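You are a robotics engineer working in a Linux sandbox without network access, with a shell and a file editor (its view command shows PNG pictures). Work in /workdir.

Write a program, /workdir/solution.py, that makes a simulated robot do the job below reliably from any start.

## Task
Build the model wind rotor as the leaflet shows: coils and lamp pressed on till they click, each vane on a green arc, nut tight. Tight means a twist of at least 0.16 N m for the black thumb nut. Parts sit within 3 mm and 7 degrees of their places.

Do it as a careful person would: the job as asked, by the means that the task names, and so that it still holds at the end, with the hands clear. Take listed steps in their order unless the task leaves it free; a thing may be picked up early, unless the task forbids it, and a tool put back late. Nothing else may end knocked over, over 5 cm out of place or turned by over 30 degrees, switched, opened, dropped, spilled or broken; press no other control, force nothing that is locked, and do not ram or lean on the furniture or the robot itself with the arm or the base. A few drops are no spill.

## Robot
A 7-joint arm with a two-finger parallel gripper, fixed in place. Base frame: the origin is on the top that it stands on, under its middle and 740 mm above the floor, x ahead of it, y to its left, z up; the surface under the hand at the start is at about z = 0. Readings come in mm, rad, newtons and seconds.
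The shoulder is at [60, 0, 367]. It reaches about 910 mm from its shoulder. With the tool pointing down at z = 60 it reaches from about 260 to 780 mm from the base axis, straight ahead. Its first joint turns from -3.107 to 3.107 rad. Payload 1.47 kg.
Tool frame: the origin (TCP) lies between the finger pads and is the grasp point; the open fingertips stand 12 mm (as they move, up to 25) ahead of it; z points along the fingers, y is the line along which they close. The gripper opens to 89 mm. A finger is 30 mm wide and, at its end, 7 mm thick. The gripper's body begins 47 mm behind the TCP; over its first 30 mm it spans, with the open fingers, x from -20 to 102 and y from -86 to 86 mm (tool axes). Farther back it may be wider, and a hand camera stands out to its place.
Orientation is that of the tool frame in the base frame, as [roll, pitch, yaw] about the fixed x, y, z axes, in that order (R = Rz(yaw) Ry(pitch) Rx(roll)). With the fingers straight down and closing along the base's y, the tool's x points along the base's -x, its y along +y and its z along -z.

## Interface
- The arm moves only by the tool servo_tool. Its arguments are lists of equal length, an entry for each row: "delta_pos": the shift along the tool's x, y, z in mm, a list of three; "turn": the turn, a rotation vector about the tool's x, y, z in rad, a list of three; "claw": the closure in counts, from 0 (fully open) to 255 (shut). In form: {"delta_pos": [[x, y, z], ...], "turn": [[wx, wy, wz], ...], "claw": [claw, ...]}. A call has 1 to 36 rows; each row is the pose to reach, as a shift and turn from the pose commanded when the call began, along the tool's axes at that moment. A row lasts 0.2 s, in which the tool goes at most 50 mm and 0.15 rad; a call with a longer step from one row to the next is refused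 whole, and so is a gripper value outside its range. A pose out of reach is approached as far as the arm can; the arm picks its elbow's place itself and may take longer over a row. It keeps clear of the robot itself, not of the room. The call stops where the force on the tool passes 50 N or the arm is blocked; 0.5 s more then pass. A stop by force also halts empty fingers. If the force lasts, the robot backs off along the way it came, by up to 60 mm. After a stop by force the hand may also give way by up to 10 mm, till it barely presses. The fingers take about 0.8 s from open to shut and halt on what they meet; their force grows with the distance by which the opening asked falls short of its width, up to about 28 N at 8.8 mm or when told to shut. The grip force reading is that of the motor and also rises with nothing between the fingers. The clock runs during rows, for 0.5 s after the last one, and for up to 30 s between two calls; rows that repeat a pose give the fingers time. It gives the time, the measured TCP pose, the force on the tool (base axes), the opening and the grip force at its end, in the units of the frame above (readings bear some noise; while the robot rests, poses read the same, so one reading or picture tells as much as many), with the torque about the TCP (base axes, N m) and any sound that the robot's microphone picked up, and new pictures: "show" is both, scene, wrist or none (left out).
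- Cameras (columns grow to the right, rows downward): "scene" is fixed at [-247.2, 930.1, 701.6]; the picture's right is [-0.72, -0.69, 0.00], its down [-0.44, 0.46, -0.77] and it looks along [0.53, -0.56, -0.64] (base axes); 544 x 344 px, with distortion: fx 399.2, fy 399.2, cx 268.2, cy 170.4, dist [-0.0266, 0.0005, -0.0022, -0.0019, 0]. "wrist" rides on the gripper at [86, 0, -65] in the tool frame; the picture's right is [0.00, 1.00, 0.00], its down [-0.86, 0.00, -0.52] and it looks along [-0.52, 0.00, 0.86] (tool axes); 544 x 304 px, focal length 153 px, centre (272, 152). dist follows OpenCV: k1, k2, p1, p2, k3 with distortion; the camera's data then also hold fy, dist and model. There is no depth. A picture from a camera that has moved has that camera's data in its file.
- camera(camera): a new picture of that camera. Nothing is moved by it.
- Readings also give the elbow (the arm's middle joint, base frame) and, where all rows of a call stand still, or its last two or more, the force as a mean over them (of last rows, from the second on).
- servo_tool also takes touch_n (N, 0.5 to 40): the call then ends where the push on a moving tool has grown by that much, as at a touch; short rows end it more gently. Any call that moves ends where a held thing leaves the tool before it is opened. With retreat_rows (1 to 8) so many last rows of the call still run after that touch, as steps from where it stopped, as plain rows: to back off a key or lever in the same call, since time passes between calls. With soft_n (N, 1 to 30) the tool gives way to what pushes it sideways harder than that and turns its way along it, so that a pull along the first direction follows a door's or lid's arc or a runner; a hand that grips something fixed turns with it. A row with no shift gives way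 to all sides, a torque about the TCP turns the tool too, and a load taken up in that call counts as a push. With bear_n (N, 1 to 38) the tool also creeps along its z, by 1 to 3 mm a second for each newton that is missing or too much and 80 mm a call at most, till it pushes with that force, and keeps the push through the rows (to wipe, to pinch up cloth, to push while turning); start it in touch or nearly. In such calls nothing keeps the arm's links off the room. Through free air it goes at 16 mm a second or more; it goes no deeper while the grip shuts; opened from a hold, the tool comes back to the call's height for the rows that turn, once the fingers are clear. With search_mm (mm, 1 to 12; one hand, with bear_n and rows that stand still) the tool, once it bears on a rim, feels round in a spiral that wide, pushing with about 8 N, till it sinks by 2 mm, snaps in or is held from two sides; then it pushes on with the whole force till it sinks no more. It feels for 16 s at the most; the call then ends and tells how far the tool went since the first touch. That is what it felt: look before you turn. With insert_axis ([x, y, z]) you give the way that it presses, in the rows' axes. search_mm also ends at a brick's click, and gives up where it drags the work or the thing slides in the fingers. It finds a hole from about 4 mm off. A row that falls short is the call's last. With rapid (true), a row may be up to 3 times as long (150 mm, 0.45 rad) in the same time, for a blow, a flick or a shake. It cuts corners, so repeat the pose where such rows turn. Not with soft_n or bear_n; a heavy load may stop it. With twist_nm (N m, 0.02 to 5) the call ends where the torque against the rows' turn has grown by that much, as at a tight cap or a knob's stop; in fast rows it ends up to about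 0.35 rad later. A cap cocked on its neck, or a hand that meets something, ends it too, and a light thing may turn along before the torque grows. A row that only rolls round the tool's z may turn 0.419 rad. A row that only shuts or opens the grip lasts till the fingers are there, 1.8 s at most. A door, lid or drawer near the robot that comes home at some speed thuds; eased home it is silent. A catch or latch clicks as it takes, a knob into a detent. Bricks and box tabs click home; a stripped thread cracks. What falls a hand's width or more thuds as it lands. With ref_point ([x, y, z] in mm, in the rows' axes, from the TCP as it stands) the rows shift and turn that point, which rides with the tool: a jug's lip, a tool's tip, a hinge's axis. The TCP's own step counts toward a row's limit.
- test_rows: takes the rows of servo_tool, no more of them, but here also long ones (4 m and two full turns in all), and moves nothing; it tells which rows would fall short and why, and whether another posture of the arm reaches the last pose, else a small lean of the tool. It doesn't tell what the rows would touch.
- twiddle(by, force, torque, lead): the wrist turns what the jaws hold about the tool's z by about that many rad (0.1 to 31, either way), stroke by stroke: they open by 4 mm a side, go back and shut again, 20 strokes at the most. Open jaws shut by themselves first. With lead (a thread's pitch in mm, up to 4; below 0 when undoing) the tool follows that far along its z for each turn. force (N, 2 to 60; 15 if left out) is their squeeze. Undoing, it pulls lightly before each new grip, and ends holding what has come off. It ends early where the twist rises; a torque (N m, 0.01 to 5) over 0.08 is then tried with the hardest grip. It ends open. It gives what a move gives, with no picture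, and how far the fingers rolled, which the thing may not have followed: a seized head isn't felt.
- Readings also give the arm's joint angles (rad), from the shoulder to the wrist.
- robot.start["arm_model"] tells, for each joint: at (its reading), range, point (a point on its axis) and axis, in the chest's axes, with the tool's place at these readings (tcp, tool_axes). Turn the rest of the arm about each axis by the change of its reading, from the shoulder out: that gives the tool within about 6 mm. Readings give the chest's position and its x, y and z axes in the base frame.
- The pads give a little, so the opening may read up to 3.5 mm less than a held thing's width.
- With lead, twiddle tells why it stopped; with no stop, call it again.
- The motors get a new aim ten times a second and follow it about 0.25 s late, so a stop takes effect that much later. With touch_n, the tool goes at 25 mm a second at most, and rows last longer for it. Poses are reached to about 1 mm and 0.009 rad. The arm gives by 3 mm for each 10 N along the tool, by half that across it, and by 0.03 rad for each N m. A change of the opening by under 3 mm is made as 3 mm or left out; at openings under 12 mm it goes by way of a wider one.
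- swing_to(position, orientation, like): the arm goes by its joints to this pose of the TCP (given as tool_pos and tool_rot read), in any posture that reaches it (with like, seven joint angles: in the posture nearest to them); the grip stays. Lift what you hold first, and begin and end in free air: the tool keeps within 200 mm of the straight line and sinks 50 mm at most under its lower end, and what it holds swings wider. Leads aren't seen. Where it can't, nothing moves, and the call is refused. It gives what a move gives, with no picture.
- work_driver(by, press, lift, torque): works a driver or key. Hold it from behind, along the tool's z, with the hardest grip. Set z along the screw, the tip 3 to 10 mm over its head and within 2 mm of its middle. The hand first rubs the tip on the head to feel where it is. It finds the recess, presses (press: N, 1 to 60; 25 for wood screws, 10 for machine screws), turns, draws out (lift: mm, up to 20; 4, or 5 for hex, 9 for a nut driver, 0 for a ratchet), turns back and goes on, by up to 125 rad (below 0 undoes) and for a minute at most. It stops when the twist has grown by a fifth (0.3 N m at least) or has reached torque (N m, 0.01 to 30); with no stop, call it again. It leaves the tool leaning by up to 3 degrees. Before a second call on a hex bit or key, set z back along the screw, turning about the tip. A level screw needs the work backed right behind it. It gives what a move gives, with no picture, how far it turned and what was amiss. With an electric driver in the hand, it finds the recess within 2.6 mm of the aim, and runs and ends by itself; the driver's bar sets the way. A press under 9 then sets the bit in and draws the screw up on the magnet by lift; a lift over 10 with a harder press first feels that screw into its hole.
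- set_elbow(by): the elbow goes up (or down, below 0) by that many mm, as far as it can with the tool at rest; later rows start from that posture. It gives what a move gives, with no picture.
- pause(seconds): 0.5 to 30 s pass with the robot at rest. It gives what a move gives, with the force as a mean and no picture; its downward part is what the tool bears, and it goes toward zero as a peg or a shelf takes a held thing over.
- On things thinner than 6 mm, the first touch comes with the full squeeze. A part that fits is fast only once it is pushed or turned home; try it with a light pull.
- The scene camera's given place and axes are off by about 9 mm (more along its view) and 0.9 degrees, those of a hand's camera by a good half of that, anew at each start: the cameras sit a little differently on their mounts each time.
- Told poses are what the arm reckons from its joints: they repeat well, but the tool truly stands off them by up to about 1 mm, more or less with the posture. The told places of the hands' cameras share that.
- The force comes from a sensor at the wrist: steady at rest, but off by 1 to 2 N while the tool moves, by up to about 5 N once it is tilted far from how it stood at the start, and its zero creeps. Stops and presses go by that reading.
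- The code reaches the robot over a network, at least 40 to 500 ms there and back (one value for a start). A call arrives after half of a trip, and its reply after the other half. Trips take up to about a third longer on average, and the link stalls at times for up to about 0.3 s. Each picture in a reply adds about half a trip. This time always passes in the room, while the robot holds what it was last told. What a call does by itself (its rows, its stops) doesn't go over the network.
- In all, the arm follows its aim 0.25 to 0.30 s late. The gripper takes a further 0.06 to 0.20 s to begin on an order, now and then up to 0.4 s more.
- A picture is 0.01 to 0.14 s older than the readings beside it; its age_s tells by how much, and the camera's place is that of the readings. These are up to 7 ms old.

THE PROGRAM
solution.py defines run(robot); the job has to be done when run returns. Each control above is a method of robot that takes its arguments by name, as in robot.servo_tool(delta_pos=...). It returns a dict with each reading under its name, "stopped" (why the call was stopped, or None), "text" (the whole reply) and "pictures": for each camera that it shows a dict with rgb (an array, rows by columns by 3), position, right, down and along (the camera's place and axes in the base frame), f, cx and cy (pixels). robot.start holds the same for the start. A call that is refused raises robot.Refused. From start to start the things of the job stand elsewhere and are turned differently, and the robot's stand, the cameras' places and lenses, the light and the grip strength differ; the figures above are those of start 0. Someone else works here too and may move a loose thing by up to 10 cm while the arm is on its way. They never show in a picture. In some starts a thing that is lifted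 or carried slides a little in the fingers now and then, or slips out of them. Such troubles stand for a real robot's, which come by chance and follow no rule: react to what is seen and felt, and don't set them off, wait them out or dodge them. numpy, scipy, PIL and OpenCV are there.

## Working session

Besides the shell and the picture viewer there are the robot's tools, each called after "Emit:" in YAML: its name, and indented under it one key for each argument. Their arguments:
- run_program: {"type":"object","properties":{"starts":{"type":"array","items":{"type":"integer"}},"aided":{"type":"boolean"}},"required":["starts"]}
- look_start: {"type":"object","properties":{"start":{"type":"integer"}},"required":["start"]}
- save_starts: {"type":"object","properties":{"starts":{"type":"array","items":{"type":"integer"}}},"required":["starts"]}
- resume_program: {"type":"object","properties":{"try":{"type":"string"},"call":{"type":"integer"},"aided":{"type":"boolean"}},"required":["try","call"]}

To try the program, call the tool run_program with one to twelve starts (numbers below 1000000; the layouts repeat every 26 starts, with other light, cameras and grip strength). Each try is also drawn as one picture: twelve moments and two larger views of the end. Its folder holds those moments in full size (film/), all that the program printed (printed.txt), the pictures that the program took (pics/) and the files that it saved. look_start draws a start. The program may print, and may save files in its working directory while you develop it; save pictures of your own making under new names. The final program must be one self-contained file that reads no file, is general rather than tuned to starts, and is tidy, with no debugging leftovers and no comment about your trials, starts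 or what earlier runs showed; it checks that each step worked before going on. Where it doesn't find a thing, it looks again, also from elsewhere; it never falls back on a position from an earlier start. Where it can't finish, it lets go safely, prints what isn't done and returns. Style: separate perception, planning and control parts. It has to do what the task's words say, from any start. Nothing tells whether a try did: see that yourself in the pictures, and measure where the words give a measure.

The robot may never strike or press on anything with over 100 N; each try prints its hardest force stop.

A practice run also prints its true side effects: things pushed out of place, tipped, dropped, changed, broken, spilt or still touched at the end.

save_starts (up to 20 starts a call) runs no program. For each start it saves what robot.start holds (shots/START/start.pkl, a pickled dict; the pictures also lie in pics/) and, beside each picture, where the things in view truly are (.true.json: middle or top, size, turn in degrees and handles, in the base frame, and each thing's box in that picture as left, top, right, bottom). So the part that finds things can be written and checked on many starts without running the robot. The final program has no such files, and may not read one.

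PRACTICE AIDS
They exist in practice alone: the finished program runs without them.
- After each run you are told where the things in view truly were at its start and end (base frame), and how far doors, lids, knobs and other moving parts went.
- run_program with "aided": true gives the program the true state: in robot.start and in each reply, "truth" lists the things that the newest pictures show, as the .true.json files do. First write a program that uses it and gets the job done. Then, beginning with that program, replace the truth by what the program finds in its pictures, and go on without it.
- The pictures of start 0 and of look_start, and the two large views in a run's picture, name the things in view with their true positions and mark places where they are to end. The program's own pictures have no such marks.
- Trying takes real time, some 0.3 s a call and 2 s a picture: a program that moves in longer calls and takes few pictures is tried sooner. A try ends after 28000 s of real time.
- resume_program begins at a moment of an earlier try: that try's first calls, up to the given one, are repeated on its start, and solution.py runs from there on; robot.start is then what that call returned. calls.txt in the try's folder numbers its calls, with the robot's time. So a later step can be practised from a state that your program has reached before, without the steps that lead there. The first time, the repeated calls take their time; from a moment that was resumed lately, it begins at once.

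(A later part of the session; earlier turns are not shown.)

```bash
cd /workdir && cat src/c_perception.py src/c_search.py
```

```text
# ======================================================================================
# Perception: pictures, and the fit of a model's edges to them
# ======================================================================================

# How far a pose may give, along and about the base's x, y and z.
FLAT = np.array([30, 30, 0.01, 1e-4, 1e-4, 0.5])
LEVEL = np.array([30, 30, 10, 1e-4, 1e-4, 0.5])
FREE = np.array([30, 30, 10, 0.5, 0.5, 0.5])


def sample(image, uv):
    flat = np.zeros((-(-uv.size // 2048) * 1024 + 1024, 2), np.float32)
    flat[:uv.size // 2] = uv.reshape(-1, 2)
    values = cv2.remap(image, flat.reshape(-1, 1024, 2), None, cv2.INTER_CUBIC, borderMode=cv2.BORDER_REPLICATE)
    return values.reshape(len(flat), -1)[:uv.size // 2].reshape(uv.shape[:-1] + image.shape[2:])


TONES = "green", "red", "yellow", "wood", "white", "slate", "dark", "spot", "ground"


def ramp(values, zero, one):
    return ((values - zero) / (one - zero)).clip(0, 1)


def tones_of(rgb, white):
    """For each pixel, how well it fits each of the TONES."""
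    logs = np.log((cv2.GaussianBlur(rgb, (0, 0), 0.6) + 4) / (white + 4)).astype(np.float32)
    light, red, blue = np.log(np.exp(logs).mean(-1)), logs[..., 0] - logs[..., 1], logs[..., 2] - logs[..., 1]
    purple, warm = red + blue, red - blue
    usual = cv2.medianBlur((200 + 60 * light).clip(0, 255).astype(np.uint8), 31)
    lighter = light - (usual.astype(np.float32) - 200) / 60
    grey = ramp(purple, -0.07, -0.01) * ramp(purple, 0.35, 0.2) * ramp(abs(warm), 0.4, 0.25)
    return np.dstack([ramp(red, -0.25, -0.45) * ramp(purple, -0.2, -0.35),
                      ramp(purple, 0.25, 0.5) * ramp(red, 0.3, 0.5),
                      ramp(blue, -0.33, -0.55) * ramp(purple, -0.17, -0.35),
                      ramp(warm, 0.1, 0.28) * ramp(warm, 0.8, 0.6) * ramp(abs(purple + 0.08), 0.25, 0.15) * ramp(light, -1.4, -1),
                      ramp(light, -0.6, -0.35) * ramp(abs(warm), 0.25, 0.12) * ramp(abs(purple), 0.14, 0.05),
                      grey * ramp(warm, -0.05, -0.13) * ramp(light, -1.5, -1.1) * ramp(light, -0.2, -0.45),
                      grey * ramp(light, -0.6, -0.95),
                      ramp(abs(lighter), 0.08, 0.3),
                      ramp(purple, 0.01, -0.04) * ramp(purple, -0.35, -0.2) * ramp(light, -1.7, -1.3)])


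def told_pose(picture):
    axes = np.column_stack([picture[key] for key in ("right", "down", "along")])
    return make_pose(picture["position"], Rotation.from_matrix(axes).as_matrix())


class Camera:
    """The hand camera: its told place on the tool, how it truly sits off that, and its white."""

    def __init__(self, picture, tool):
        self.mount, self.error = inverse(tool) @ told_pose(picture), np.zeros(6)
        self.white = np.full(3, 200.0)


class View:
    """One picture of the hand camera."""

    def __init__(self, camera, picture, opening):
        self.camera, self.hand, self.told = camera, hand_shape(round(opening), False), told_pose(picture)
        self.tool = self.told @ inverse(camera.mount)
        self.rgb, self.toned = picture["rgb"].astype(np.float32), None
        self.focal, self.centre = picture["f"], np.array([picture["cx"], picture["cy"]]) - 0.5

    @property
    def pose(self):
        return self.told @ make_pose(self.camera.error[:3], rotation(self.camera.error[3:]))

    @property
    def eye(self):
        return place_of(self.pose)

    def project(self, points):
        local = carry(inverse(self.pose), points)
        return local[..., :2] / local[..., 2:].clip(1e-3) * self.focal + self.centre

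    def shows(self, points, others=()):
        """Which points lie in the picture, hidden neither by the hand nor by the other things."""
        seen = np.all(np.abs(self.project(points) - self.centre) < self.centre - 3, 1)
        for thing, skin in [(Thing(self.hand, self.tool), -1.5)] + [(thing, -0.5) for thing in others]:
            into = inverse(thing.pose)
            if seen.any():
                seen[seen] = ~thing.shape.hides(carry(into, points[seen]), carry(into, self.eye), skin)
        return seen

    @property
    def tones(self):
        if self.toned is None or self.toned[0] is not self.camera.white:
            self.toned = self.camera.white, tones_of(self.rgb, self.camera.white)
        return self.toned[1]

    def outline(self, thing, others=()):
        """The thing's edge points in sight: their places, their outward ways in the picture, their cues."""
        eye = carry(inverse(thing.pose), self.eye)
        pieces = [edge.seen_from(eye) for edge in thing.shape.edges]
        cues = np.repeat([edge.cue for edge in thing.shape.edges], [len(piece) for piece in pieces])
        local = np.concatenate(pieces)
        points, (tangents, outward) = carry(thing.pose, local[:, 0]), (local[:, 1:] @ thing.pose[:3, :3].T).swapaxes(0, 1)
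        uv = self.project(points)
        normals = unit(self.project(points + 0.1 * tangents) - uv)[:, ::-1] * [1, -1]
        normals *= np.sign(((self.project(points + 0.1 * outward) - uv) * normals).sum(1))[:, None]
        seen = ~thing.shape.hides(local[:, 0], eye) & self.shows(points, others)
        if GREEN in cues:
            rays = unit(local[:, 0] - eye)
            beside = unit(np.cross(rays, local[:, 1]))
            beside *= np.sign((beside * local[:, 2]).sum(1))[:, None]
            seen &= ~thing.shape.hides(eye + 3 * (local[:, 0] + 0.7 * beside - eye), eye, 0)
        return points[seen], normals[seen], cues[seen]

    def nearest_edges(self, points, normals, cues, reach):
        """For each point, how many pixels outward the best edge within reach lies, and its strength."""
        offsets = np.arange(-reach - 0.75, reach + 0.76, 0.25)
        uv = self.project(points)[:, None] + normals[:, None] * offsets[:, None]
        sideways = (normals[:, ::-1] * [0.6, -0.6])[:, None]
        profile = sum(sample(self.rgb, uv + k * sideways) for k in (-1, 0, 1)) / 3
        strength = edge_strength(profile[:, :-4], profile[:, 4:], cues[:, None])
        before, here, after = strength[:, :-2], strength[:, 1:-1], strength[:, 2:]
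        offsets = offsets[3:-3] + 0.125 * (before - after) / np.minimum(before - 2 * here + after, -1e-6)
        peaks = here * ((here >= before) & (here >= after))
        best = np.arange(len(points)), (peaks / (1 + (offsets / reach) ** 2)).argmax(1)
        return offsets[best].clip(-reach, reach), peaks[best].clip(0, 1)


def edge_strength(inner, outer, cues):
    """About 1 where the colours on the two sides make a clear edge of the cue's kind."""
    step = (outer - inner) / (6 + 0.06 * (outer + inner).mean(-1, keepdims=True))
    return np.choose(cues, [norm(step) / 1.7, step.mean(-1), -step.mean(-1), step @ [1.2, -0.9, 0]])


def fit(things, views, give, reaches=(3, 2, 1.5), others=(), calibrate=False, frame=np.eye(3)):
    """Moves the things, and if asked the camera's error, till the edges lie on those of the views."""
    camera = views[0].camera
    stiffness = 1 / np.concatenate([np.tile(give, len(things)), [6] * 3 + [0.012] * 3]) ** 2
    moved = np.concatenate([np.zeros(6 * len(things)), camera.error * calibrate])
    for reach in reaches:
        rows, misses, trust = [], [], []
        for (k, thing), view in itertools.product(enumerate(things), views):
            points, normals, cues = view.outline(thing, others)
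            offsets, strength = view.nearest_edges(points, normals, cues, reach)
            axes, rays = view.pose[:3, :3], carry(inverse(view.pose), points)
            slope = np.column_stack([normals, -(normals * rays[:, :2]).sum(1) / rays[:, 2]]) * view.focal / rays[:, 2:]
            row = np.zeros((len(points), len(moved)))
            pull = slope @ axes.T
            row[:, 6 * k:6 * k + 6] = np.hstack([pull @ frame, np.cross(points - thing.middle, pull) @ frame])
            row[:, -6:] = -np.hstack([slope, np.cross(rays, slope)]) * calibrate
            rows.append(row), misses.append(offsets), trust.append(strength ** 2)
        rows, misses, trust = map(np.concatenate, (rows, misses, trust))
        step = np.zeros(len(moved))
        for spread in reach * np.array([1, 0.5, 0.35, 0.3]):
            weighted = rows.T * trust / (1 + ((misses - rows @ step) / spread) ** 2) ** 2
            step = np.linalg.solve(weighted @ rows + np.diag(stiffness), weighted @ misses - stiffness * moved)
        moved += step
        camera.error += step[-6:]
        for thing, change in zip(things, step.reshape(-1, 6)):
            thing.pose = shifted(turned(thing.pose, frame @ change[3:], thing.middle), frame @ change[:3])


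def agreement(thing, view, others=()):
    """The share of the thing's edges in sight that the picture bears out."""
    points, normals, cues = view.outline(thing, others)
    offsets, strength = view.nearest_edges(points, normals, cues, 1.5)
    return (strength * np.exp(-(offsets / 0.8) ** 2)).sum() / (len(points) + 3)


# ======================================================================================
# Perception: finding things in a chart of the table
# ======================================================================================

def band(inner, outer, x0=0.0):
    return lambda x, y: (np.hypot(x - x0, y) >= inner) & (np.hypot(x - x0, y) < outer)


def patch(half_x, y0, y1):
    return lambda x, y: (abs(x) < half_x) & (y > y0) & (y < y1)


def border(half_x, half_y, inner, outer):
    return lambda x, y: abs(np.maximum(abs(x) - half_x, abs(y) - half_y) - (inner + outer) / 2) < (outer - inner) / 2


class Pattern:
    """How a thing looks from above at height z: regions that have a tone and regions that lack one."""

    def __init__(self, z, size, period, has, lacks):
        self.z, self.size, self.has, self.lacks = z, size, has, lacks
        self.cell = 2 if size < 35 else 4 if size < 100 else 8
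        self.yaws = np.arange(0, period, min(0.4, 1.5 * self.cell / size)) if period else [0.0]

    def kernel(self, region, yaw):
        count = math.ceil(self.size / self.cell) * 2 + 1
        x, y = np.meshgrid(*[(shares(3 * count) - 0.5) * count * self.cell] * 2)
        inside = region(x * math.cos(yaw) + y * math.sin(yaw), y * math.cos(yaw) - x * math.sin(yaw))
        return (inside.reshape(count, 3, count, 3).sum((1, 3)) / inside.sum()).astype(np.float32)


class Chart:
    """The tones of the table from above, merged from several views, in cells of 2 mm."""

    def __init__(self, views, low, high, screens=()):
        self.views, self.screens, self.layers = views, screens, {}
        self.low = np.array(low[:2], float)
        self.counts = np.ceil((np.array(high[:2]) - self.low) / 8).astype(int) * 4

    def grid(self, z, cell):
        x, y = (self.low[k] + (np.arange(self.counts[k] * 2 // cell) + 0.5) * cell for k in (0, 1))
        return np.stack(np.broadcast_arrays(x[None], y[:, None], z), -1)

    def layer(self, z):
        if z not in self.layers:
            coarse, fine = self.grid(z, 8), self.grid(z, 2)
            total, weights = np.zeros(fine.shape[:2] + (len(TONES),), np.float32), np.full(fine.shape[:2], 1e-9)
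            for view in self.views:
                steep = unit(view.eye - coarse)[..., 2]
                seen = steep > 0.4
                seen[seen] = view.shows(coarse[seen], self.screens)
                weight = cv2.resize(ndimage.binary_erosion(seen, border_value=1) * steep ** (6 if z < 40 else 1), None, fx=4, fy=4)
                used = weight > 0
                uv = view.project(fine[used])
                total[used] += np.hstack([sample(some, uv) for some in np.dsplit(view.tones, 3)]) * weight[used, None]
                weights += weight
            self.layers[z] = (total / weights[..., None]).clip(0, 1).astype(np.float32)
        return self.layers[z]

    def find(self, pattern, count, known=()):
        """The likeliest places of the pattern outside the known things, as (score, flat pose)."""
        grid, maps, found = self.grid(0, pattern.cell), {}, []
        free = np.ones(grid.shape[:2], np.uint8)
        for thing in known:
            corners = (carry(thing.pose, thing.shape.points)[:, :2] - self.low) / pattern.cell
            cv2.fillConvexPoly(free, cv2.convexHull(corners.astype(np.int32)), 0)
        for tone, _ in pattern.has + pattern.lacks:
            layer = self.layer(pattern.z)[..., TONES.index(tone)]
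            maps[tone] = cv2.resize(layer, free.shape[::-1], interpolation=cv2.INTER_AREA) * free
        kernels = [[(tone, pattern.kernel(region, yaw)) for tone, region in pattern.has + pattern.lacks]
                   for yaw in pattern.yaws]
        for turn in range(count):
            if turn == 0 or pattern.cell > 2:
                means = np.array([[cv2.filter2D(maps[tone], -1, kernel, borderType=cv2.BORDER_CONSTANT)
                                   for tone, kernel in row] for row in kernels])
                scores = means[:, :len(pattern.has)].prod(1) * (1 - means[:, len(pattern.has):]).prod(1)
            scores *= free
            k, row, column = np.unravel_index(scores.argmax(), scores.shape)
            found.append((scores.max(), flat_pose(grid[row, column], pattern.yaws[k])))
            local = carry(inverse(found[-1][1]), grid)
            free[norm(local) < 18] = 0
            tone, region = pattern.has[0]
            maps[tone][ndimage.binary_dilation(region(local[..., 0], local[..., 1]), iterations=2)] *= 0.3
        return [(score, pose) for score, pose in found if score > 0.04]


def board_pattern(bare):
    return Pattern(12, 235, math.pi, [("wood", border(135, 155, -18, -2))] + [("wood", border(135, 155, -bare, -2))] * 2,
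                   [("wood", border(135, 155, 2, 18))] * 2)


def round_pattern(z, inner, outer, *tones):
    around = band(outer + 3, outer * 1.2 + 7)
    return Pattern(z, outer * 1.2 + 7, 0, [(tone, band(inner, outer - 1)) for tone in tones] + [("ground", around)],
                   [(tones[0], around)])


LYING_LAMP = Pattern(21, 26, 2 * math.pi, [("yellow", band(0, 8, 7)), ("white", band(0, 8, -9))],
                     [("yellow", band(20, 26)), ("white", band(20, 26))])
LYING_VANE = Pattern(21, 62, math.pi, [("green", patch(42, -19, 19))] * 2, [("green", border(43, 21, 4, 12))])
LYING_RING = Pattern(12, 30, 0, [("ground", band(20, 30)), ("spot", band(0, 12))], [("wood", band(0, 9))])
LYING_TUBE = Pattern(12, 48, math.pi, [("spot", patch(34, -8, 8)), ("ground", border(36, 9, 4, 12))], [("ground", patch(34, -4, 4))])
DARK_RING, YELLOW_RING = round_pattern(21, 0, 13.5, "dark", "spot"), round_pattern(21, 0, 11, "yellow")
PATTERNS = {GREEN_PLATE: round_pattern(12, 0, 72, "green"), WHITE_PLATE: round_pattern(12, 20, 72, "white"),
            DISC: Pattern(12, 70, 0, [("dark", band(0, 26)), ("dark", band(45, 52)), ("ground", band(55, 68))], [("ground", band(0, 50))]),
            BASE: Pattern(21, 150, math.pi, [("slate", border(100, 75, -30, -2)), ("ground", border(100, 75, 3, 18))], []),
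            COLLAR: round_pattern(12, 4, 11, "red"),
            TUBE: Pattern(75, 18, 0, [("spot", band(0, 8)), ("ground", band(11, 17))], [("ground", band(0, 7)), ("spot", band(11, 17))]),
            COIL: DARK_RING, NUT: DARK_RING, BEARING: YELLOW_RING, LAMP: YELLOW_RING,
            VANE_BOARD: board_pattern(135), DISC_BOARD: board_pattern(18)}
LYING_PATTERNS = {VANE: LYING_VANE, LAMP: LYING_LAMP, COIL: LYING_RING, BEARING: LYING_RING, TUBE: LYING_TUBE}

# Turns about a shape's own axis that a pattern cannot tell apart.
QUARTER = np.arange(0, 90, 15) * DEG
LOOKALIKE_TURNS = {BASE: (0, math.pi), VANE_BOARD: (0, math.pi), VANE: np.arange(8) * math.pi / 4,
                   GREEN_PLATE: QUARTER, WHITE_PLATE: QUARTER, DISC: QUARTER}


def best_views(thing, views, screens, count=3):
    points = carry(thing.pose, thing.shape.points[::1 + len(thing.shape.points) // 30])
    points = points[points[:, 2] < 100]
    worth = [view.shows(points, screens).mean() ** 2 / norm(view.eye - points.mean(0)) ** 2 for view in views]
    return [views[k] for k in np.argsort(worth)[::-1][:count] if worth[k] >= 0.25 * max(worth)]


def credit(thing, views, others=()):
    """How well the views bear the thing out, from 0 to 1."""
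    score = np.mean([agreement(thing, view, others) for view in views])
    if thing.shape is VANE:
        points = carry(thing.pose, VANE.middle + (VANE.points[::5] - VANE.middle) * 0.85)
        green = [sample(view.tones[..., 0], view.project(points[view.shows(points, others)])) for view in views]
        score *= np.concatenate(green + [[0]]).clip(0, 1).mean() ** 2
    return score


def settle(shape, poses, views, give, others=(), reach=4):
    """Fits the shape from each of the poses and their lookalikes, and returns the best (credit, thing)."""
    trials = [Thing(shape, turned(pose, pose[:3, 2] * turn, carry(pose, shape.middle)))
              for pose in poses for turn in LOOKALIKE_TURNS.get(shape, [0])]
    for thing in trials:
        fit([thing], views, give, np.geomspace(reach, 2, 4), others)
    best = max(trials, key=lambda thing: credit(thing, views, others))
    fit([best], views, give, (2, 1.5), others)
    return credit(best, views, others), best


def search(chart, scene, shapes, lying=False):
    """Finds things of these shapes, which share a pattern, as far as they are there."""
    pattern = (LYING_PATTERNS if lying else PATTERNS)[shapes[0]]
    boards = scene.all(VANE_BOARD, DISC_BOARD)
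    known = [thing for thing in scene.things if thing.shape not in (TABLE, BACKDROP) and thing not in boards]
    spare = 0 if pattern is LYING_VANE else {2: 7, 4: 2, 8: 1}[pattern.cell]
    table = []
    for likeness, spot in chart.find(pattern, len(shapes) + spare, boards if shapes[0] in (VANE_BOARD, DISC_BOARD) else known):
        if pattern.cell < 8:
            spot = shifted(spot, EZ * scene.floor(place_of(spot)))
            likeness /= 1 + (min([apart(board.middle, place_of(spot)) for board in boards] or [0]) / 380) ** 6
        row = {}
        for shape in set(shapes):
            poses = [spot]
            if lying:
                rest = make_pose(EZ * (shape.bounds.high - shape.middle)[1], axes_from(EX, EY)) @ make_pose(-shape.middle)
                poses = [spot @ spin(EZ * k * math.pi / 6) @ rest for k in range(6 if len(pattern.yaws) == 1 else 1)]
            views = best_views(Thing(shape, poses[0]), chart.views, chart.screens)
            score, thing = settle(shape, poses, views, FREE if lying else FLAT, chart.screens)
            row[shape] = score * likeness ** 0.5, thing
        table.append([row[shape] for shape in shapes])
    scores = np.array([[score for score, _ in row] for row in table]).reshape(-1, len(shapes))
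    chosen = [table[i][j] for i, j in zip(*linear_sum_assignment(scores, maximize=True))]
    DBG.found = sorted(scores.max(1), reverse=True)  #DBG
    return [thing for score, thing in chosen if score > 0.1]


def find_leaflet(views, scene):
    """Finds the leaflet, which stands behind the gap between the boards and parallel to them."""
    boards = scene.all(VANE_BOARD, DISC_BOARD)
    gap = np.mean([place_of(board.pose) for board in boards], 0)
    bench = flat_pose(gap, yaw_of(boards[0].pose) + math.pi * ((gap - SHOULDER) @ boards[0].pose[:3, 1] < 0))
    poses = [bench @ make_pose((x, y, 0)) for x in range(-100, 101, 20) for y in range(150, 231, 10)]
    views = best_views(Thing(LEAFLET, poses[len(poses) // 2]), views, [scene.stand])
    return settle(LEAFLET, poses, views, FLAT * [1, 1, 1, 1, 1, 0.02], [scene.stand])[1]


def take_white(views, screens):
    """Sets the camera's white by the white plate, which is the brightest big disc on a darker ground."""
    grid = Chart(views, *WORKSPACE).grid(12, 8)
    colours = np.zeros(grid.shape)
    nearest = np.full(grid.shape[:2], math.inf)
    for view in views:
        closer = (apart(grid, view.eye) < nearest) & view.shows(grid.reshape(-1, 3), screens).reshape(nearest.shape)
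        colours[closer], nearest[closer] = sample(view.rgb, view.project(grid[closer])), apart(grid[closer], view.eye)
    pattern, light = Pattern(12, 100, 0, [], []), colours.min(-1)
    inside, around = (pattern.kernel(region, 0) > 0 for region in (band(24, 66), band(78, 94)))
    score = ndimage.percentile_filter(light, 25, footprint=inside) - ndimage.percentile_filter(light, 75, footprint=around)
    plate = apart(grid, grid[np.unravel_index(score.argmax(), score.shape)]) < 62
    views[0].camera.white = np.median(colours[plate], 0)


def take_stock(views, scene, wanted):
    """Adds to the scene what it lacks of the wanted shapes, as far as the views show it."""
    chart = None
    for shapes, lying in SEARCH_ORDER:
        lacking = [shape for shape in shapes for _ in range(wanted.count(shape) - len(scene.all(shape)))]
        if lacking:
            if chart is None or chart.screens != scene.all(STAND, LEAFLET):
                chart = Chart(views, *WORKSPACE, scene.all(STAND, LEAFLET))
            scene.things += search(chart, scene, lacking, lying)
            DBG.stock.append((shapes[0].name[:3], [int(100 * x) for x in DBG.found]))  #DBG


WORKSPACE = (-400, -850), (950, 850)
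SEARCH_ORDER = [((VANE_BOARD,), False), ((DISC_BOARD,), False), ((BASE,), False),
                ((GREEN_PLATE,), False), ((WHITE_PLATE,), False), ((DISC,), False),
                ((VANE,), True), ((LAMP,), True), ((LAMP, BEARING), False), ((COIL, NUT), False),
                ((COLLAR,), False), ((TUBE,), False), ((COIL, BEARING), True), ((TUBE,), True)]
```

```bash
cd /workdir && cat src/d_planning.py src/d_qgrips.py
```

```text
# ======================================================================================
# Planning: the arm's postures, free room and routes
# ======================================================================================

SHOULDER = np.array([60.0, 0.0, 367.0])
UPPER_ARM, FOREARM, WRIST = np.array([[52.5, 0, 293], [-77.5, 0, 342.5], [-76, 0, 247]])
LOWEST_JOINTS = np.array([-2.9, -1.5, -1, 0.62, -1.5, -1.55, -2.97])
HIGHEST_JOINTS = np.array([2.9, 1.9, 1, 3.155, 1.5, 2.95, 2.97])
ARM_RADIUS, CEILING, ROUTE_MARGIN = 50.0, 310.0, 20.0
SIDESTEPS = [np.zeros(3)] + [heading(k * math.pi / 4) * length for length in (35, 70) for k in range(8)]


def arm_chain(joints):
    """The elbow, the wrist and the tool's pose at these joint angles."""
    turns = [rotation(axis * angle) for axis, angle in zip((EZ, EY, EZ, EY, EZ, EY, EZ), joints)]
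    upper = turns[0] @ turns[1] @ turns[2]
    fore = upper @ turns[3]
    last = fore @ turns[4] @ turns[5]
    elbow = SHOULDER + upper @ UPPER_ARM
    wrist = elbow + fore @ FOREARM
    return elbow, wrist, make_pose(wrist + last @ WRIST, last @ turns[6] * [-1, -1, 1])


def posture(pose):
    """The joint angles, elbow up and wrist unflipped, that give the tool this pose; else None."""
    x, y, z, tcp = pose[:3].T
    roll = np.linspace(-math.pi, math.pi, 121)
    offset = np.outer(np.cos(roll), x) - np.outer(np.sin(roll), y)
    wrist = tcp - WRIST[2] * z + WRIST[0] * offset - SHOULDER
    upper, fore, span = norm(UPPER_ARM), norm(FOREARM), norm(wrist)
    swing, slope = np.arctan2(wrist[:, 1], wrist[:, 0]), np.arccos(wrist[:, 2] / span)
    at_shoulder = np.arccos(((upper ** 2 + span ** 2 - fore ** 2) / (2 * upper * span)).clip(-1, 1))
    at_wrist = np.arccos(((fore ** 2 + span ** 2 - upper ** 2) / (2 * fore * span)).clip(-1, 1))
    lift = slope - at_shoulder - math.atan2(UPPER_ARM[0], UPPER_ARM[2])
    pitch = slope + at_wrist - math.atan2(FOREARM[0], FOREARM[2])
    along = heading(swing) * np.sin(pitch)[:, None] + np.outer(np.cos(pitch), EZ)
    side, hinge = heading(swing + math.pi / 2), np.cross(offset, z)
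    twist = np.arctan2((hinge * np.cross(along, side)).sum(1), (hinge * side).sum(1))
    bend = np.arctan2((offset * along).sum(1), along @ z)
    joints = np.column_stack([swing, lift, 0 * roll, pitch - lift, twist, bend, roll])
    misfit = (along * hinge).sum(1)
    roots = np.flatnonzero(misfit[:-1] * misfit[1:] <= 0)
    if not len(roots):
        return None
    k = roots[np.abs(twist[roots]).argmin()]
    found = joints[k] + (joints[k + 1] - joints[k]) * misfit[k] / (misfit[k] - misfit[k + 1] + 1e-15)
    return found if np.all((found > LOWEST_JOINTS) & (found < HIGHEST_JOINTS)) else None


def tool_down(position, side, lean=0.0):
    """The tool pointing down with its camera toward the heading side, and leaning that way."""
    return flat_pose(position, side) @ spin(EY * lean) @ spin(EX * math.pi)


def strain(joints):
    """How awkward a posture is: 0 at ease, about 1 near a limit."""
    return (joints[4] / 1.3) ** 4 + (joints[6] / 2.9) ** 8 + max(0, 1.1 - joints[3]) + max(0, joints[3] - 2.95) * 4 + max(0, 0.35 - abs(joints[5])) * 3


class Scene:
    """What is known to stand on the table."""

    def __init__(self):
        self.table, self.stand = Thing(TABLE, np.eye(4)), Thing(STAND, np.eye(4))
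        self.things = [self.table, self.stand]

    def all(self, *shapes):
        return [thing for thing in self.things if thing.shape in shapes]

    def loose(self, *shapes):
        return [thing for thing in self.all(*shapes) if not thing.built_in]

    def built(self, *shapes):
        return [thing for thing in self.all(*shapes) if thing.built_in]

    def screens(self, thing):
        """The things that may hide this one."""
        return [other for other in self.things if other is not thing and other.shape not in (TABLE, BACKDROP, VANE_BOARD, DISC_BOARD)
                and apart(other.middle, thing.middle) < other.shape.size + thing.shape.size + 80]

    def floor(self, point):
        boards = self.all(VANE_BOARD, DISC_BOARD)
        return BOARD_TOP * any(b.shape.bounds.distance(carry(inverse(b.pose), at_height(point, 3))) < 0 for b in boards)

    def rest(self, thing):
        """Raises a thing that was seen to reach into what it lies on."""
        thing.pose = shifted(thing.pose, -EZ * min(thing.gap(floor, 0.1) for floor in self.all(TABLE, VANE_BOARD, DISC_BOARD)))

    def covers(self, thing):
        """Whether another loose thing lies on this one."""
        lifted = [Thing(thing.shape, shifted(thing.pose, EZ * height)) for height in (6, 12, 18)]
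        return any(other.middle[2] > thing.middle[2] and min(body.gap(other, 1) for body in lifted) < -0.8
                   for other in self.screens(thing) if not other.upright)

    def room(self, body, limit, ignore=()):
        for thing in self.things:
            if limit > 0 and thing not in ignore:
                limit = body.gap(thing, limit)
        return limit

    def clearance(self, pose, opening, load=None, limit=30.0, ignore=()):
        """The free room round the hand, the arm and a load, which is a thing posed in the tool's frame."""
        joints = posture(pose)
        if joints is None:
            return -math.inf
        limit = self.room(Thing(hand_shape(round(opening)), pose), limit, ignore)
        if load:
            limit = self.room(Thing(load.shape, pose @ load.pose), limit, ignore)
        elbow, wrist, _ = arm_chain(joints)
        bones = np.concatenate([np.linspace(elbow, wrist, 8), np.linspace(wrist, carry(pose, -WRIST[2] * EZ), 3)])
        tall = [thing for thing in self.things if thing.shape.height > 100]
        return min([limit] + [t.shape.distance(carry(inverse(t.pose), bones), 90) - ARM_RADIUS for t in tall])

    def is_free(self, poses, opening, load, margin, ignore=()):
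        return all(self.clearance(pose, opening, load, margin, ignore) >= margin for pose in poses)

    def exits(self, pose, opening, load=None):
        """Ways into free room as (corner, end): straight up or, failing that, first aside."""
        margin = np.clip(self.clearance(pose, opening, load) - 1, 0.1, 5)
        for aside in SIDESTEPS:
            ends = [shifted(pose, aside)]
            if not self.is_free(steps(pose, ends[0], 18, 1), opening, load, margin):
                continue
            while ends[-1][2, 3] < CEILING - 5:
                above = shifted(ends[-1], EZ * min(45, CEILING - ends[-1][2, 3]))
                if not self.is_free(steps(ends[-1], above, 23, 1), opening, load, margin):
                    break
                ends.append(above)
            found = [(ends[0], end) for end in ends if self.is_free([end], opening, load, ROUTE_MARGIN)]
            if found:
                return found
        return []

    def route(self, start, goal, opening, load=None):
        """The lowest free way as (way out, legs by the joints, way in), or None."""
        def leg(first, last):
            joints = np.linspace(first, last, 2 + int(norm((last - first) * [1.5, 1.5, 1, 1, 1, 1, 0.6]) / 0.11))
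            return [arm_chain(angles)[2] for angles in joints[1:]]

        pairs = sorted(itertools.product(self.exits(start, opening, load), self.exits(goal, opening, load)),
                       key=lambda pair: sum(end[2, 3] ** 2 for _, end in pair))
        for radius in None, 380, 300, 460:
            for way_out, way_in in pairs:
                postures = [posture(way_out[1]), posture(way_in[1])]
                if radius:
                    swing, *_, roll = np.mean(postures, 0)
                    postures.insert(1, posture(tool_down(at_height(SHOULDER + heading(swing) * radius, CEILING), swing)))
                    postures[1][6] = roll
                legs = [leg(*ends) for ends in zip(postures, postures[1:])]
                legs[-1][-1] = way_in[1]
                if self.is_free(sum(legs, []), opening, load, ROUTE_MARGIN):
                    return way_out, legs, way_in
        return None


# ======================================================================================
# Planning: grips, places and viewpoints
# ======================================================================================

PLAY = 10  # how much wider than a part the fingers open
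SMALL_TWISTS = list(itertools.product((0, 12, -12), (0, 12, -12)))  # degrees of roll and skew
LARGE_TWISTS = list(itertools.product((0, 15, -15, 30, -30), (0, 15, -15, 30, -30)))


class Grip:
    """The tool's pose in an upright part's frame, given by how far out and up a corner of the fingertips lies."""

    def __init__(self, width, lean, out, up, corner=15, side=0, cost=0.0, roll=0, aside=0):
        axes = tool_down((0, 0, 0), side * DEG, lean * DEG)
        self.pose = shifted(axes, heading(side * DEG) * out + EY * aside + EZ * up - carry(axes, (corner, 0, finger_tip(width))))
        self.pose, self.width, self.cost = self.pose @ spin(EZ * roll * DEG), width, cost


class Grasp:
    """A way to take a thing: a grip, from which the tool may be turned as far as the shutting fingers put right."""

    def __init__(self, thing, grip, pose, roll=0.0, skew=0.0):
        self.thing, self.grip, self.cost = thing, grip, grip.cost + 2 * abs(roll) + 4 * abs(skew)
        self.opening = grip.width / math.cos(skew) + 30 * abs(math.tan(skew)) + PLAY
        pose = turned(pose @ grip.pose, pose[:3, 2] * roll, place_of(pose))
        self.hold = inverse(thing.pose) @ turned(pose, EZ * skew, carry(pose, EZ * 20))

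    @property
    def pose(self):
        return self.thing.pose @ self.hold

    def above(self, distance):
        """The pose from which the open fingers come down on both sides of the thing."""
        return shifted(self.pose, unit(EZ - self.pose[:3, 1] * self.pose[2, 1]) * distance)


CHORD_GRIPS = [Grip(43, lean, -depth, up, -15, side, abs(lean - 45) / 40 + 1.5 / depth + abs(up - 22) / 60, roll)
               for lean, roll in ((45, 0), (32, 0), (56, 0), (54, 180))
               for depth in (8, 3) for up in (22, 33, 10) for side in (90, -90)]
TOP_GRIPS = [Grip(20, lean, -9 * math.tan(lean * DEG), VANE_END - 18, 0, side, abs(abs(lean) - 12) / 60,
                  aside=(VANE_APEX - POST_RADIUS) / 2) for lean in (12, -12, 0, 20, -20) for side in (0, 180)]
GRIPS = {LAMP: [Grip(21, 0, 15, 4), Grip(21, 18, 15, 1, cost=0.1)]
         + [Grip(21, lean, out + less, -3, cost=abs(lean - 35) / 60 + less / 6 + 0.2, roll=roll)
            for lean, out, roll in ((35, 16, 0), (45, 13, 0), (55, 9, 0), (54, 9, 180)) for less in (0, 2, 4)],
         COIL: [Grip(26, 20, 12, 2), Grip(26, 33, 14, 2, cost=0.2)],
         BEARING: [Grip(22, 33, 14, 5)], DISC: [Grip(22, 33, 15, 10.5)], WHITE_PLATE: [Grip(32, 33, 15, 7.5)],
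         TUBE: [Grip(18, 33, 16, 40)], VANE: CHORD_GRIPS,
         GREEN_PLATE: [Grip(28, 0, 15, 8), Grip(28, 10, 15, 7.5, cost=0.3)],
         COLLAR: [Grip(22, 0, 15, 2), Grip(22, 10, 13, 1.5, cost=0.3)], NUT: [Grip(30, 0, 15, 3)]}
LEANS = [(lean, roll) for lean in (0, 20, 35, 50) for roll in (0, 180)]


def moving_grips(thing):
    """Grips that do for moving a thing aside, as it stands or lies."""
    shape, width = thing.shape, GRIPS[thing.shape][0].width
    if shape is VANE:
        return TOP_GRIPS if thing.upright else CHORD_GRIPS + [
            Grip(43, lean, -depth, up, -15, side, 1.5 / depth + abs(up - 15) / 60, roll)
            for lean in (90, 72) for roll in (0, 180) for depth in (8, 3) for up in (15, 40) for side in (90, -90)]
    if thing.upright:
        up = carry(GRIPS[shape][0].pose, (15, 0, finger_tip(width)))[2]
        return [Grip(width, lean, 15 - lean / 7, up, cost=lean / 60, roll=roll) for lean, roll in LEANS]
    across = [Grip(width, 90 - lean, 2.5 - shape.radius, shape.height / 2 + 15 - lean / 5, -15, cost=lean / 60, roll=roll)
              for lean, roll in LEANS]
    lengthwise = [Grip(shape.height, 90, 3 - shape.radius, shape.height / 2, 0, cost=0.3 + abs(aside) / 20, roll=roll, aside=aside)
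                  for roll in (90, -90) for aside in (0, 6, -6, 10, -10)]
    return across + lengthwise


PRESSING = [Grip(0, 0, 15, 0), Grip(0, 20, 0, 0, cost=0.2), Grip(0, 33, 0, 0, cost=0.5)]


def turns(count):
    return [spin(EZ * 2 * math.pi * k / count) for k in range(count)]


def alike(thing):
    """The poses at which a thing looks and fits as it does at its own."""
    if thing.shape is VANE:
        return [thing.pose, thing.pose @ spin(EY * math.pi)]
    if thing.shape in (DISC, WHITE_PLATE):
        return [thing.pose @ turn for turn in turns(4)]
    poses = [thing.pose]
    if thing.shape not in (LAMP, GREEN_PLATE):
        poses.append(thing.pose @ make_pose(EZ * thing.shape.height, rotation(EX * math.pi)))
    if thing.upright:
        return [pose @ turn for pose in poses for turn in turns(24) if pose[2, 2] > 0]
    return [make_pose(place_of(pose), axes_from(pose[:3, 2], EZ)) for pose in poses]


def column(pose, heights):
    return [shifted(pose, EZ * height) for height in heights]


def effort(scene, poses, opening, ignore=()):
    """How tight and awkward these poses are for the hand and the arm; infinite where they won't do."""
    total = 0.0
    for pose in poses:
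        room = scene.clearance(pose, opening, None, 20, ignore)
        if room < 0.3:
            return math.inf
        total += 3 / (room + 1) + strain(posture(pose))
    return total / len(poses)


def best_first(options, effort_of):
    """Yields the items of (cost, item) pairs by cost plus effort, and works an effort out only when it matters."""
    heap = sorted((cost, k, False, item) for k, (cost, item) in enumerate(options))
    while heap and heap[0][0] < math.inf:
        cost, k, whole, item = heapq.heappop(heap)
        if whole:
            yield item
        else:
            heapq.heappush(heap, (cost + effort_of(item), k, True, item))


class Goal:
    """The poses at any of which a part may end, and how high above them it first meets a pin or a hole."""

    def __init__(self, poses, rise):
        self.poses, self.rise, self.efforts = poses, rise, {}

    def effort(self, scene, grip):
        if grip not in self.efforts:
            self.efforts[grip] = next(self.ranked(scene, grip), [math.inf])[0]
        return self.efforts[grip]

    def ranked(self, scene, grip):
        """Yields (effort, pose) for the poses that can be reached with the grip, the best first."""
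        heights = np.linspace(0, self.rise + 10, 3 + int(self.rise / 30))
        options = [(effort(scene, column(pose @ grip.pose, heights), grip.width + PLAY), pose) for pose in self.poses]
        for cost, pose in sorted(options, key=lambda option: option[0]):
            if cost < math.inf and scene.exits(shifted(pose @ grip.pose, EZ * heights[-1]), grip.width + PLAY):
                yield cost, pose


def grasps(scene, things, grips, goal, twists=SMALL_TWISTS):
    """Yields the grasps with which one of the things can be brought to the goal, the best first."""
    def total(grasp):
        taking = effort(scene, [grasp.above(distance) for distance in (0.7, 8, 25, 50)], grasp.opening, [grasp.thing])
        if taking == math.inf or not scene.is_free([grasp.above(0.7)], grasp.grip.width, None, 0.3, [grasp.thing]):
            return math.inf
        grasp.effort = taking + goal.effort(scene, grasp.grip)
        return grasp.effort

    options = [Grasp(thing, grip, pose, roll * DEG, skew * DEG) for thing in things if not scene.covers(thing)
               for pose in alike(thing) for grip in grips if (pose @ grip.pose)[2, 2] < -0.3
               for roll, skew in twists[:1 if thing.upright else None]]
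    return best_first([(grasp.cost, grasp) for grasp in options], total)


def better_places(scene, thing, goal=None):
    """Free places near a thing to put it down on; with a goal, such from which it can be brought there."""
    def worth(pose):
        moved = Thing(thing.shape, pose)
        if scene.room(moved, 1) < 1 or scene.room(moved, 30, scene.all(TABLE) + boards) < 30:
            return math.inf
        best = goal and next(grasps(scene, [moved], GRIPS[thing.shape][:12], goal, SMALL_TWISTS[:1]), None)
        return 0 if not goal else 0.3 * best.effort if best else math.inf

    boards, axes = scene.all(VANE_BOARD, DISC_BOARD), thing.pose[:3, :3]
    up = axes[:, 2] if thing.upright else axes[:, 1] if thing.shape is VANE else unit(EZ - axes[:, 2] * axes[2, 2])
    level = spin(np.cross(up * np.sign(up[2]), EZ)) @ make_pose(axes=axes) @ make_pose(-thing.shape.middle)
    level = shifted(level, EZ * (1.5 - carry(level, thing.shape.points)[:, 2].min()))
    grid = [blend(boards[0].pose, boards[1].pose, share)[:3, 3] + boards[0].pose[:3, 1] * y
            for share in np.linspace(-0.15, 1.15, 27) for y in range(-120, 121, 30)]
    spots = [at_height(point, scene.floor(point)) for point in grid]
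    spots = [spot for spot in spots if scene.room(Thing(ELBOW_ROOM, make_pose(spot)), 0.5) >= 0.5]
    options = [(apart(spot, thing.middle) / 150 + abs(apart(spot, SHOULDER) - 430) / 100, make_pose(spot) @ turn @ level)
               for spot in spots for turn in turns(8)]
    return Goal(list(itertools.islice(best_first(options, worth), 12)), 0)


def viewpoints(point, height, offset, joints):
    """Yields tool poses that high above the point and that far beside it, the handiest first."""
    def bother(pose):
        angles = posture(pose)
        return math.inf if angles is None else strain(angles) + 0.3 * abs(angles[6] - joints[6])

    outward, options = azimuth(point - SHOULDER), []
    for side, lean in itertools.product(outward + np.arange(-150, 151, 30) * DEG, np.array([0, 15, 30, 45, -20, -35]) * DEG):
        pose = tool_down(point + EZ * height - heading(side) * offset, side)
        options.append((3 * abs(lean), turned(pose, heading(outward - math.pi / 2) * lean, point)))
    return best_first(options, bother)
```

```bash
cd /workdir && cat src/e_control.py src/e_worker.py
```

```text
# ======================================================================================
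# Control
# ======================================================================================

class Setback(Exception):
    """A step did not work as planned."""


class Arm:
    """Turns poses in the base frame into the robot's rows, and keeps its latest readings."""

    def __init__(self, robot):
        self.robot, self.claw, self.sounds = robot, 0, []
        self.read(robot.start)
        self.aim = self.pose

    def read(self, reply):
        self.pose = make_pose(reply["tool_pos"], Rotation.from_euler("xyz", reply["tool_rot"]).as_matrix())
        self.force, self.torque = np.array(reply["ft_force"], float), np.array(reply["torque"], float)
        self.opening, self.joints = reply["opening"], np.array(reply["joint angles"])
        self.reply = reply
        self.sounds += [row for row in reply.get("text", "").splitlines() if row.startswith("heard")]
        DBG.reply(reply)  #DBG

    def act(self, control, **arguments):
        """Runs one of the robot's controls that leave the tool where they end."""
        self.read(getattr(self.robot, control)(**arguments))
        self.aim = self.pose

    def rows(self, poses):
        local = [inverse(self.aim) @ pose for pose in poses]
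        return dict(delta_pos=[place_of(pose).tolist() for pose in local], turn=[rotvec(pose).tolist() for pose in local],
                    claw=[self.claw] * len(poses))

    def reaches(self, poses):
        reply = self.robot.test_rows(**self.rows(poses[::-1][::1 + len(poses) // 36][::-1]))
        if "would fall short" in reply: DBG.say(reply["would fall short"][:200], posture(poses[-1]))  #DBG
        return "would fall short" not in reply

    def send(self, poses, **options):
        """Makes one call and tells whether its rows ran to their end."""
        self.read(self.robot.servo_tool(**self.rows(poses), **options))
        done = not self.reply["stopped"] and "out of reach" not in self.reply["text"]
        if not done or "bear_n" in options or "soft_n" in options:
            self.aim = self.pose
        else:
            self.aim = blend(poses[-1], self.pose, 0.2 if norm(self.force) < 4 else 0)
        return done

    def follow(self, poses, speed=200.0, **options):
        """Goes through the poses and tells whether the tool got to the last."""
        rows = []
        for pose in poses:
            last = rows[-1] if rows else self.aim
            if pose is poses[-1] or max(np.divide(difference(last, pose), (1.5, 0.01))) > 1:
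                rows += steps(last, pose, speed * 0.2, 0.12)
        while rows:
            count = len(list(itertools.takewhile(lambda row: difference(self.aim, row)[1] < 2.2, rows[:36])))
            if not self.send(rows[:count], **options):
                return False
            rows = rows[count:]
        return True

    def move(self, pose, speed=100.0):
        if not self.follow([pose], speed):
            raise Setback("the arm was stopped on its way")

    def feel(self, pose, force=4.0, speed=25.0, **options):
        """Moves slowly, ending at a touch; tells whether the tool got there untouched."""
        return self.follow([pose], speed, touch_n=force, **options)

    def search(self, force, radius):
        """Bears down and feels round for a hole."""
        self.send([self.aim] * 2, bear_n=force, search_mm=radius, insert_axis=(-self.aim[2, :3]).tolist())

    def trim(self, pose):
        """Takes out what the tool stands off the pose, in free air."""
        for _ in range(3):
            if max(np.divide(difference(self.pose, pose), (0.55, 0.006))) > 1:
                self.aim = blend(self.aim, self.pose, 0.7)
                self.feel(pose, 6)

    def open_to(self, opening):
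        claw = int(np.clip(round(255 * (1 - opening / 90)), 0, 255))
        if claw != self.claw:
            self.claw = claw
            self.send([self.aim])

    def swing(self, pose):
        angles = Rotation.from_matrix(pose[:3, :3]).as_euler("xyz")
        self.act("swing_to", position=place_of(pose).tolist(), orientation=angles.tolist(), like=posture(pose).tolist())
        if self.reply["stopped"]:
            raise Setback("the arm was stopped on its way")
        self.aim = pose

    def cross(self, poses):
        """Goes along the poses by the joints, which keeps the elbow up; tells whether the arm could."""
        for piece in np.array_split(poses, 1 + len(poses) // 14):
            try:
                self.swing(piece[-1])
            except self.robot.Refused as why:
                DBG.say('swing refused', why, self.joints, posture(piece[-1]))  #DBG
                if not self.reaches(list(piece)):
                    return False
                if not self.follow(list(piece)):
                    raise Setback("the arm was stopped on its way")
        return True

    def picture(self):
        reply = self.robot.camera(camera="wrist")
        DBG.picture(self, reply)  #DBG
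        return reply["pictures"]["wrist"]


class Worker:
    """The skills that the job is made of: going, looking, taking and putting."""

    def __init__(self, robot):
        self.arm, self.scene, self.load = Arm(robot), Scene(), None
        self.camera = Camera(robot.start["pictures"]["wrist"], self.arm.pose) if not DBG.resume else None

    # ---- going

    def glide(self, goal):
        """Goes straight to the pose, feeling its way where the room is tight."""
        arm = self.arm
        way = steps(arm.aim, goal, 15, 0.1) if max(np.divide(difference(arm.aim, goal), (1, 0.01))) > 1 else []
        for roomy, poses in itertools.groupby(way, lambda pose: self.scene.is_free([pose], arm.opening, self.load, 14)):
            *_, last = poses
            if not (arm.follow([last], 120) if roomy else arm.feel(last, 7)):
                DBG.say('STOPPED', roomy, place_of(arm.pose), arm.pose[:3, 0], arm.pose[:3, 2], place_of(goal), arm.force, DBG.nearest(self.scene, arm.pose, arm.opening, self.load))  #DBG
                raise Setback("the arm was stopped on its way")

    def go(self, goal):
        """Goes to the pose, and tells whether there was a way."""
        arm = self.arm
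        shift, turn = difference(arm.aim, goal)
        way = steps(arm.aim, goal, 15, 0.1)
        if shift < 100 and turn < 0.7 and self.scene.is_free(way, arm.opening, self.load, 6) and arm.reaches(way):
            self.glide(goal)
            return True
        route = self.scene.route(arm.aim, goal, arm.opening, self.load)
        if route is None:
            DBG.say('no route', place_of(goal), DBG.why(self.scene, arm.aim, goal, arm.opening, self.load))  #DBG
            return False
        way_out, legs, (corner, _) = route
        for pose in way_out:
            self.glide(pose)
        if not all(arm.cross(leg) for leg in legs) or not arm.reaches([corner, goal]):
            return False
        self.glide(corner)
        self.glide(goal)
        return True

    # ---- looking

    def view(self):
        return View(self.camera, self.arm.picture(), self.arm.opening)

    def look(self, point, height, count, offset=45):
        """Views of the point from different sides."""
        views = []
        for least in [80 * DEG] * count + [25 * DEG] * count:
            for pose in viewpoints(point, height, offset, self.arm.joints) if len(views) < count else ():
                if (all(difference(pose, view.tool)[1] > least for view in views)
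                        and self.scene.is_free([pose], self.arm.opening, self.load, ROUTE_MARGIN + 2) and self.go(pose)):
                    views.append(self.view())
                    break
        if not views and height < 200:
            return self.look(point, height + 50, count, offset)
        if not views:
            raise Setback("there is no place to look from")
        return views

    def sweep(self):
        """Views of the whole table from high up."""
        arm, views = self.arm, []
        side, here = math.copysign(math.pi / 2, -arm.joints[6]), azimuth(place_of(arm.pose) - SHOULDER)

        def post(angle):
            return tool_down(at_height(SHOULDER + heading(angle) * (420 if angle > 1.4 else 380), 290), angle + side)

        if arm.pose[2, 3] > 250 and not self.scene.all(BASE):
            arm.cross([post(here)])
        for angle in np.arange(100, -126, -25)[::1 if here > -0.2 else -1] * DEG:
            if self.go(post(angle)):
                views.append(self.view())
        return views

    def inspect(self, thing):
        """Looks closely at a loose thing and corrects its pose; returns the views, or None if it isn't there."""
        views = self.look(at_height(thing.middle, 2 * thing.middle[2] - 6), 60, 2)
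        others, give = self.scene.screens(thing), FLAT if thing.upright else FREE
        shapes = next((pair for pair in LOOKALIKES if thing.shape in pair and thing.upright), [thing.shape])
        score, seen = max((settle(shape, [thing.pose], views, give, others, 8) for shape in shapes), key=lambda found: found[0])
        DBG.say('inspect', thing.shape.name, '->', seen.shape.name, score, seen.middle - thing.middle, DBG.error(seen))  #DBG
        if score < 0.33:
            self.scene.things.remove(thing)
            return None
        same, thing.shape, thing.pose = seen.shape is thing.shape, seen.shape, seen.pose
        if not thing.upright:
            self.scene.rest(thing)
        return views if same else None

    # ---- taking and putting

    def take(self, grasp, views):
        """Takes a thing up, and tells whether the arm could get there."""
        arm, thing, grip, others = self.arm, grasp.thing, grasp.grip, self.scene.screens(grasp.thing)
        arm.open_to(grasp.opening)
        if not self.go(grasp.above(45)) or not arm.reaches([grasp.pose]):
            return False
        DBG.tag = 'pre'  #DBG
        view = self.view()
        fit([thing], views + [view], FLAT if thing.upright else FREE, (3, 2, 1.5), others)
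        DBG.say('pre', agreement(thing, view, others), DBG.error(thing), arm.joints, 'cost', grasp.cost, grip.cost)  #DBG
        DBG.note(thing=thing.pose, shape=thing.shape.name)  #DBG
        if agreement(thing, view, others) < 0.2:
            raise Setback(f"the {thing.shape.name} is no longer where it was")
        pose = grasp.pose
        arm.trim(grasp.above(40))
        if not (arm.feel(grasp.above(4), 3) and arm.feel(grasp.above(0 if thing.upright else -2), 3, 8)):
            DBG.say('touched', place_of(arm.pose) - place_of(pose), arm.force)  #DBG
            if arm.pose[2, 3] - pose[2, 3] > 3.5:
                raise Setback(f"the fingers met something on their way to the {thing.shape.name}")
            arm.move(shifted(arm.pose, EZ * 0.7))
        off = inverse(arm.pose) @ pose
        arm.open_to(0)
        DBG.say('gripped', arm.opening, place_of(off), arm.force)  #DBG
        if not -4.5 < arm.opening - grip.width < 2.5:
            arm.open_to(grip.width + PLAY)
            raise Setback(f"the fingers missed the {thing.shape.name}")
        self.scene.things.remove(thing)
        self.load = Thing(thing.shape, make_pose(place_of(off) * [1, 0, 1], rotation(rotvec(off) * EY)) @ inverse(grip.pose))
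        self.grip = grip
        DBG.tag = 'gripped'  #DBG
        self.check_load(self.view(), False)  #DBG
        if not arm.feel(shifted(arm.aim, EZ * 25), 15):
            raise Setback(f"the {thing.shape.name} didn't come up")
        return True

    def check_load(self, view, adopt=True):
        """Corrects the load's pose if the view shows that it has slid in the fingers."""
        shape, scores, poses = self.load.shape, [], []
        pose = view.tool @ self.load.pose
        DBG.note(load=self.load.pose, shape=shape.name); e = DBG.error(Thing(shape, pose))  #DBG
        big = shape.size > 45
        for give in [0.2, 0.3, 0.3, 0.002, 0.005, 0.002], [5 if big or shape is LAMP else 0.6, 0.5, 10, 0.003, 0.1, 0.2 if big else 0.002]:
            held = Thing(shape, pose)
            fit([held], [view], give, (1.5,) if not poses else (6, 4, 3, 2, 1.5), frame=axes_from(pose[:3, 2], np.cross(view.tool[:3, 1], pose[:3, 2])))
            scores.append(agreement(held, view)), poses.append(held.pose)
            off = inverse(pose) @ held.pose; DBG.say('load', scores[-1], carry(off, shape.middle) - shape.middle, rotvec(off) / DEG, DBG.error(held) if poses[1:] else e)  #DBG
        if adopt and (big or scores[1] > scores[0] + 0.15):
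            self.load.pose = inverse(view.tool) @ poses[1]

    def bring(self, goal):
        """Carries the load to just above where it meets the goal, and returns the pose at which it is to end."""
        for _, target in itertools.islice(goal.ranked(self.scene, self.grip), 6):
            end = target @ inverse(self.load.pose)
            if self.go(shifted(end, EZ * (goal.rise + 10))) and self.arm.reaches(column(end, (goal.rise / 2, 0))):
                DBG.tag = 'over'  #DBG
                view = self.view()
                self.check_load(view)
                DBG.note(target=target)  #DBG
                if self.load.shape is VANE:
                    holes = Thing(VANE_HOLES, target)
                    fit([holes], [view], FLAT * [1, 1, 1, 1, 1, 0.02], (4, 3, 2, 1.5), [Thing(VANE, view.tool @ self.load.pose)])
                    DBG.say('holes', agreement(holes, view), place_of(inverse(target) @ holes.pose))  #DBG
                self.hover(target, goal.rise + 4)
                return target
        raise Setback(f"there is no way to the {self.load.shape.name}'s place")

    def hover(self, target, height):
        self.arm.trim(shifted(target, EZ * height) @ inverse(self.load.pose))

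    def height_over(self, target):
        return (self.arm.pose @ self.load.pose)[2, 3] - target[2, 3]

    def sink(self, target, height, force):
        """Lowers the load to that high above the target, and tells whether it got there untouched."""
        arm = self.arm
        free = arm.feel(shifted(arm.aim, EZ * (height - self.height_over(target))), force)
        DBG.say('sink', height, free, place_of(arm.pose @ self.load.pose) - place_of(target), arm.force)  #DBG
        return free

    def enter(self, target, height, slack):
        """Lowers the load to within the slack of that height, and feels for the way wherever it is held up."""
        for _ in range(3):
            self.sink(target, height - 1, 3)
            if self.height_over(target) < height + slack:
                return
            self.arm.search(6, 4)
            DBG.say('search', place_of(self.arm.pose @ self.load.pose) - place_of(target), self.arm.force)  #DBG
            if self.height_over(target) < height + slack:
                return
        raise Setback(f"the {self.load.shape.name} didn't go on")

    def release(self, pose, built_in=True):
        """Lets go of the load, which is to stay at this pose, and rises clear of it."""
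        arm, thing = self.arm, Thing(self.load.shape, pose)
        arm.open_to(self.grip.width + PLAY)
        thing.built_in, self.load = built_in, None
        self.scene.things.append(thing)
        tips = carry(arm.pose, [(x, 0, finger_tip(arm.opening)) for x in (15, -15)])[:, 2].min()
        top = carry(pose, thing.shape.points)[:, 2].max()
        if not arm.feel(shifted(arm.aim, EZ * max(10, top - tips + 10)), 7):
            raise Setback("the fingers caught on something")
        return thing

    def press(self, thing):
        """Presses the thing down with shut fingers till it clicks."""
        arm, top = self.arm, shifted(thing.pose, EZ * (thing.shape.height + 2))
        poses = [(finger.cost, top @ turn @ finger.pose) for finger in PRESSING for turn in turns(24)]
        options = best_first(poses, lambda pose: 0.3 * difference(arm.pose, pose)[1] + effort(self.scene, column(pose, (-3, 15)), 0, [thing]))
        arm.open_to(0)
        for pose in itertools.islice(options, 6):
            if self.go(shifted(pose, EZ * 8)) and arm.reaches([shifted(pose, -EZ * 15)]):
                break
        else:
            raise Setback(f"there is no way to press the {thing.shape.name}")
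        arm.sounds.clear()
        arm.trim(shifted(pose, EZ * 4))
        rest = arm.force
        arm.feel(shifted(pose, -EZ * 5), 3)
        while not arm.sounds and arm.force[2] - rest[2] < 42 and arm.pose[2, 3] > pose[2, 3] - 6:
            sideways = 0.7 * (place_of(pose) - place_of(arm.pose)) + 0.1 * (arm.force - rest)
            if not arm.send([shifted(arm.aim, at_height(sideways, -1.5))]):
                break
        DBG.say('press', place_of(arm.pose) - place_of(pose), arm.force - rest, pose[2, 2])  #DBG
        arm.move(shifted(pose, EZ * 15), 50)
        if not any("snap" in sound for sound in arm.sounds):
            raise Setback(f"the {thing.shape.name} didn't click")
```

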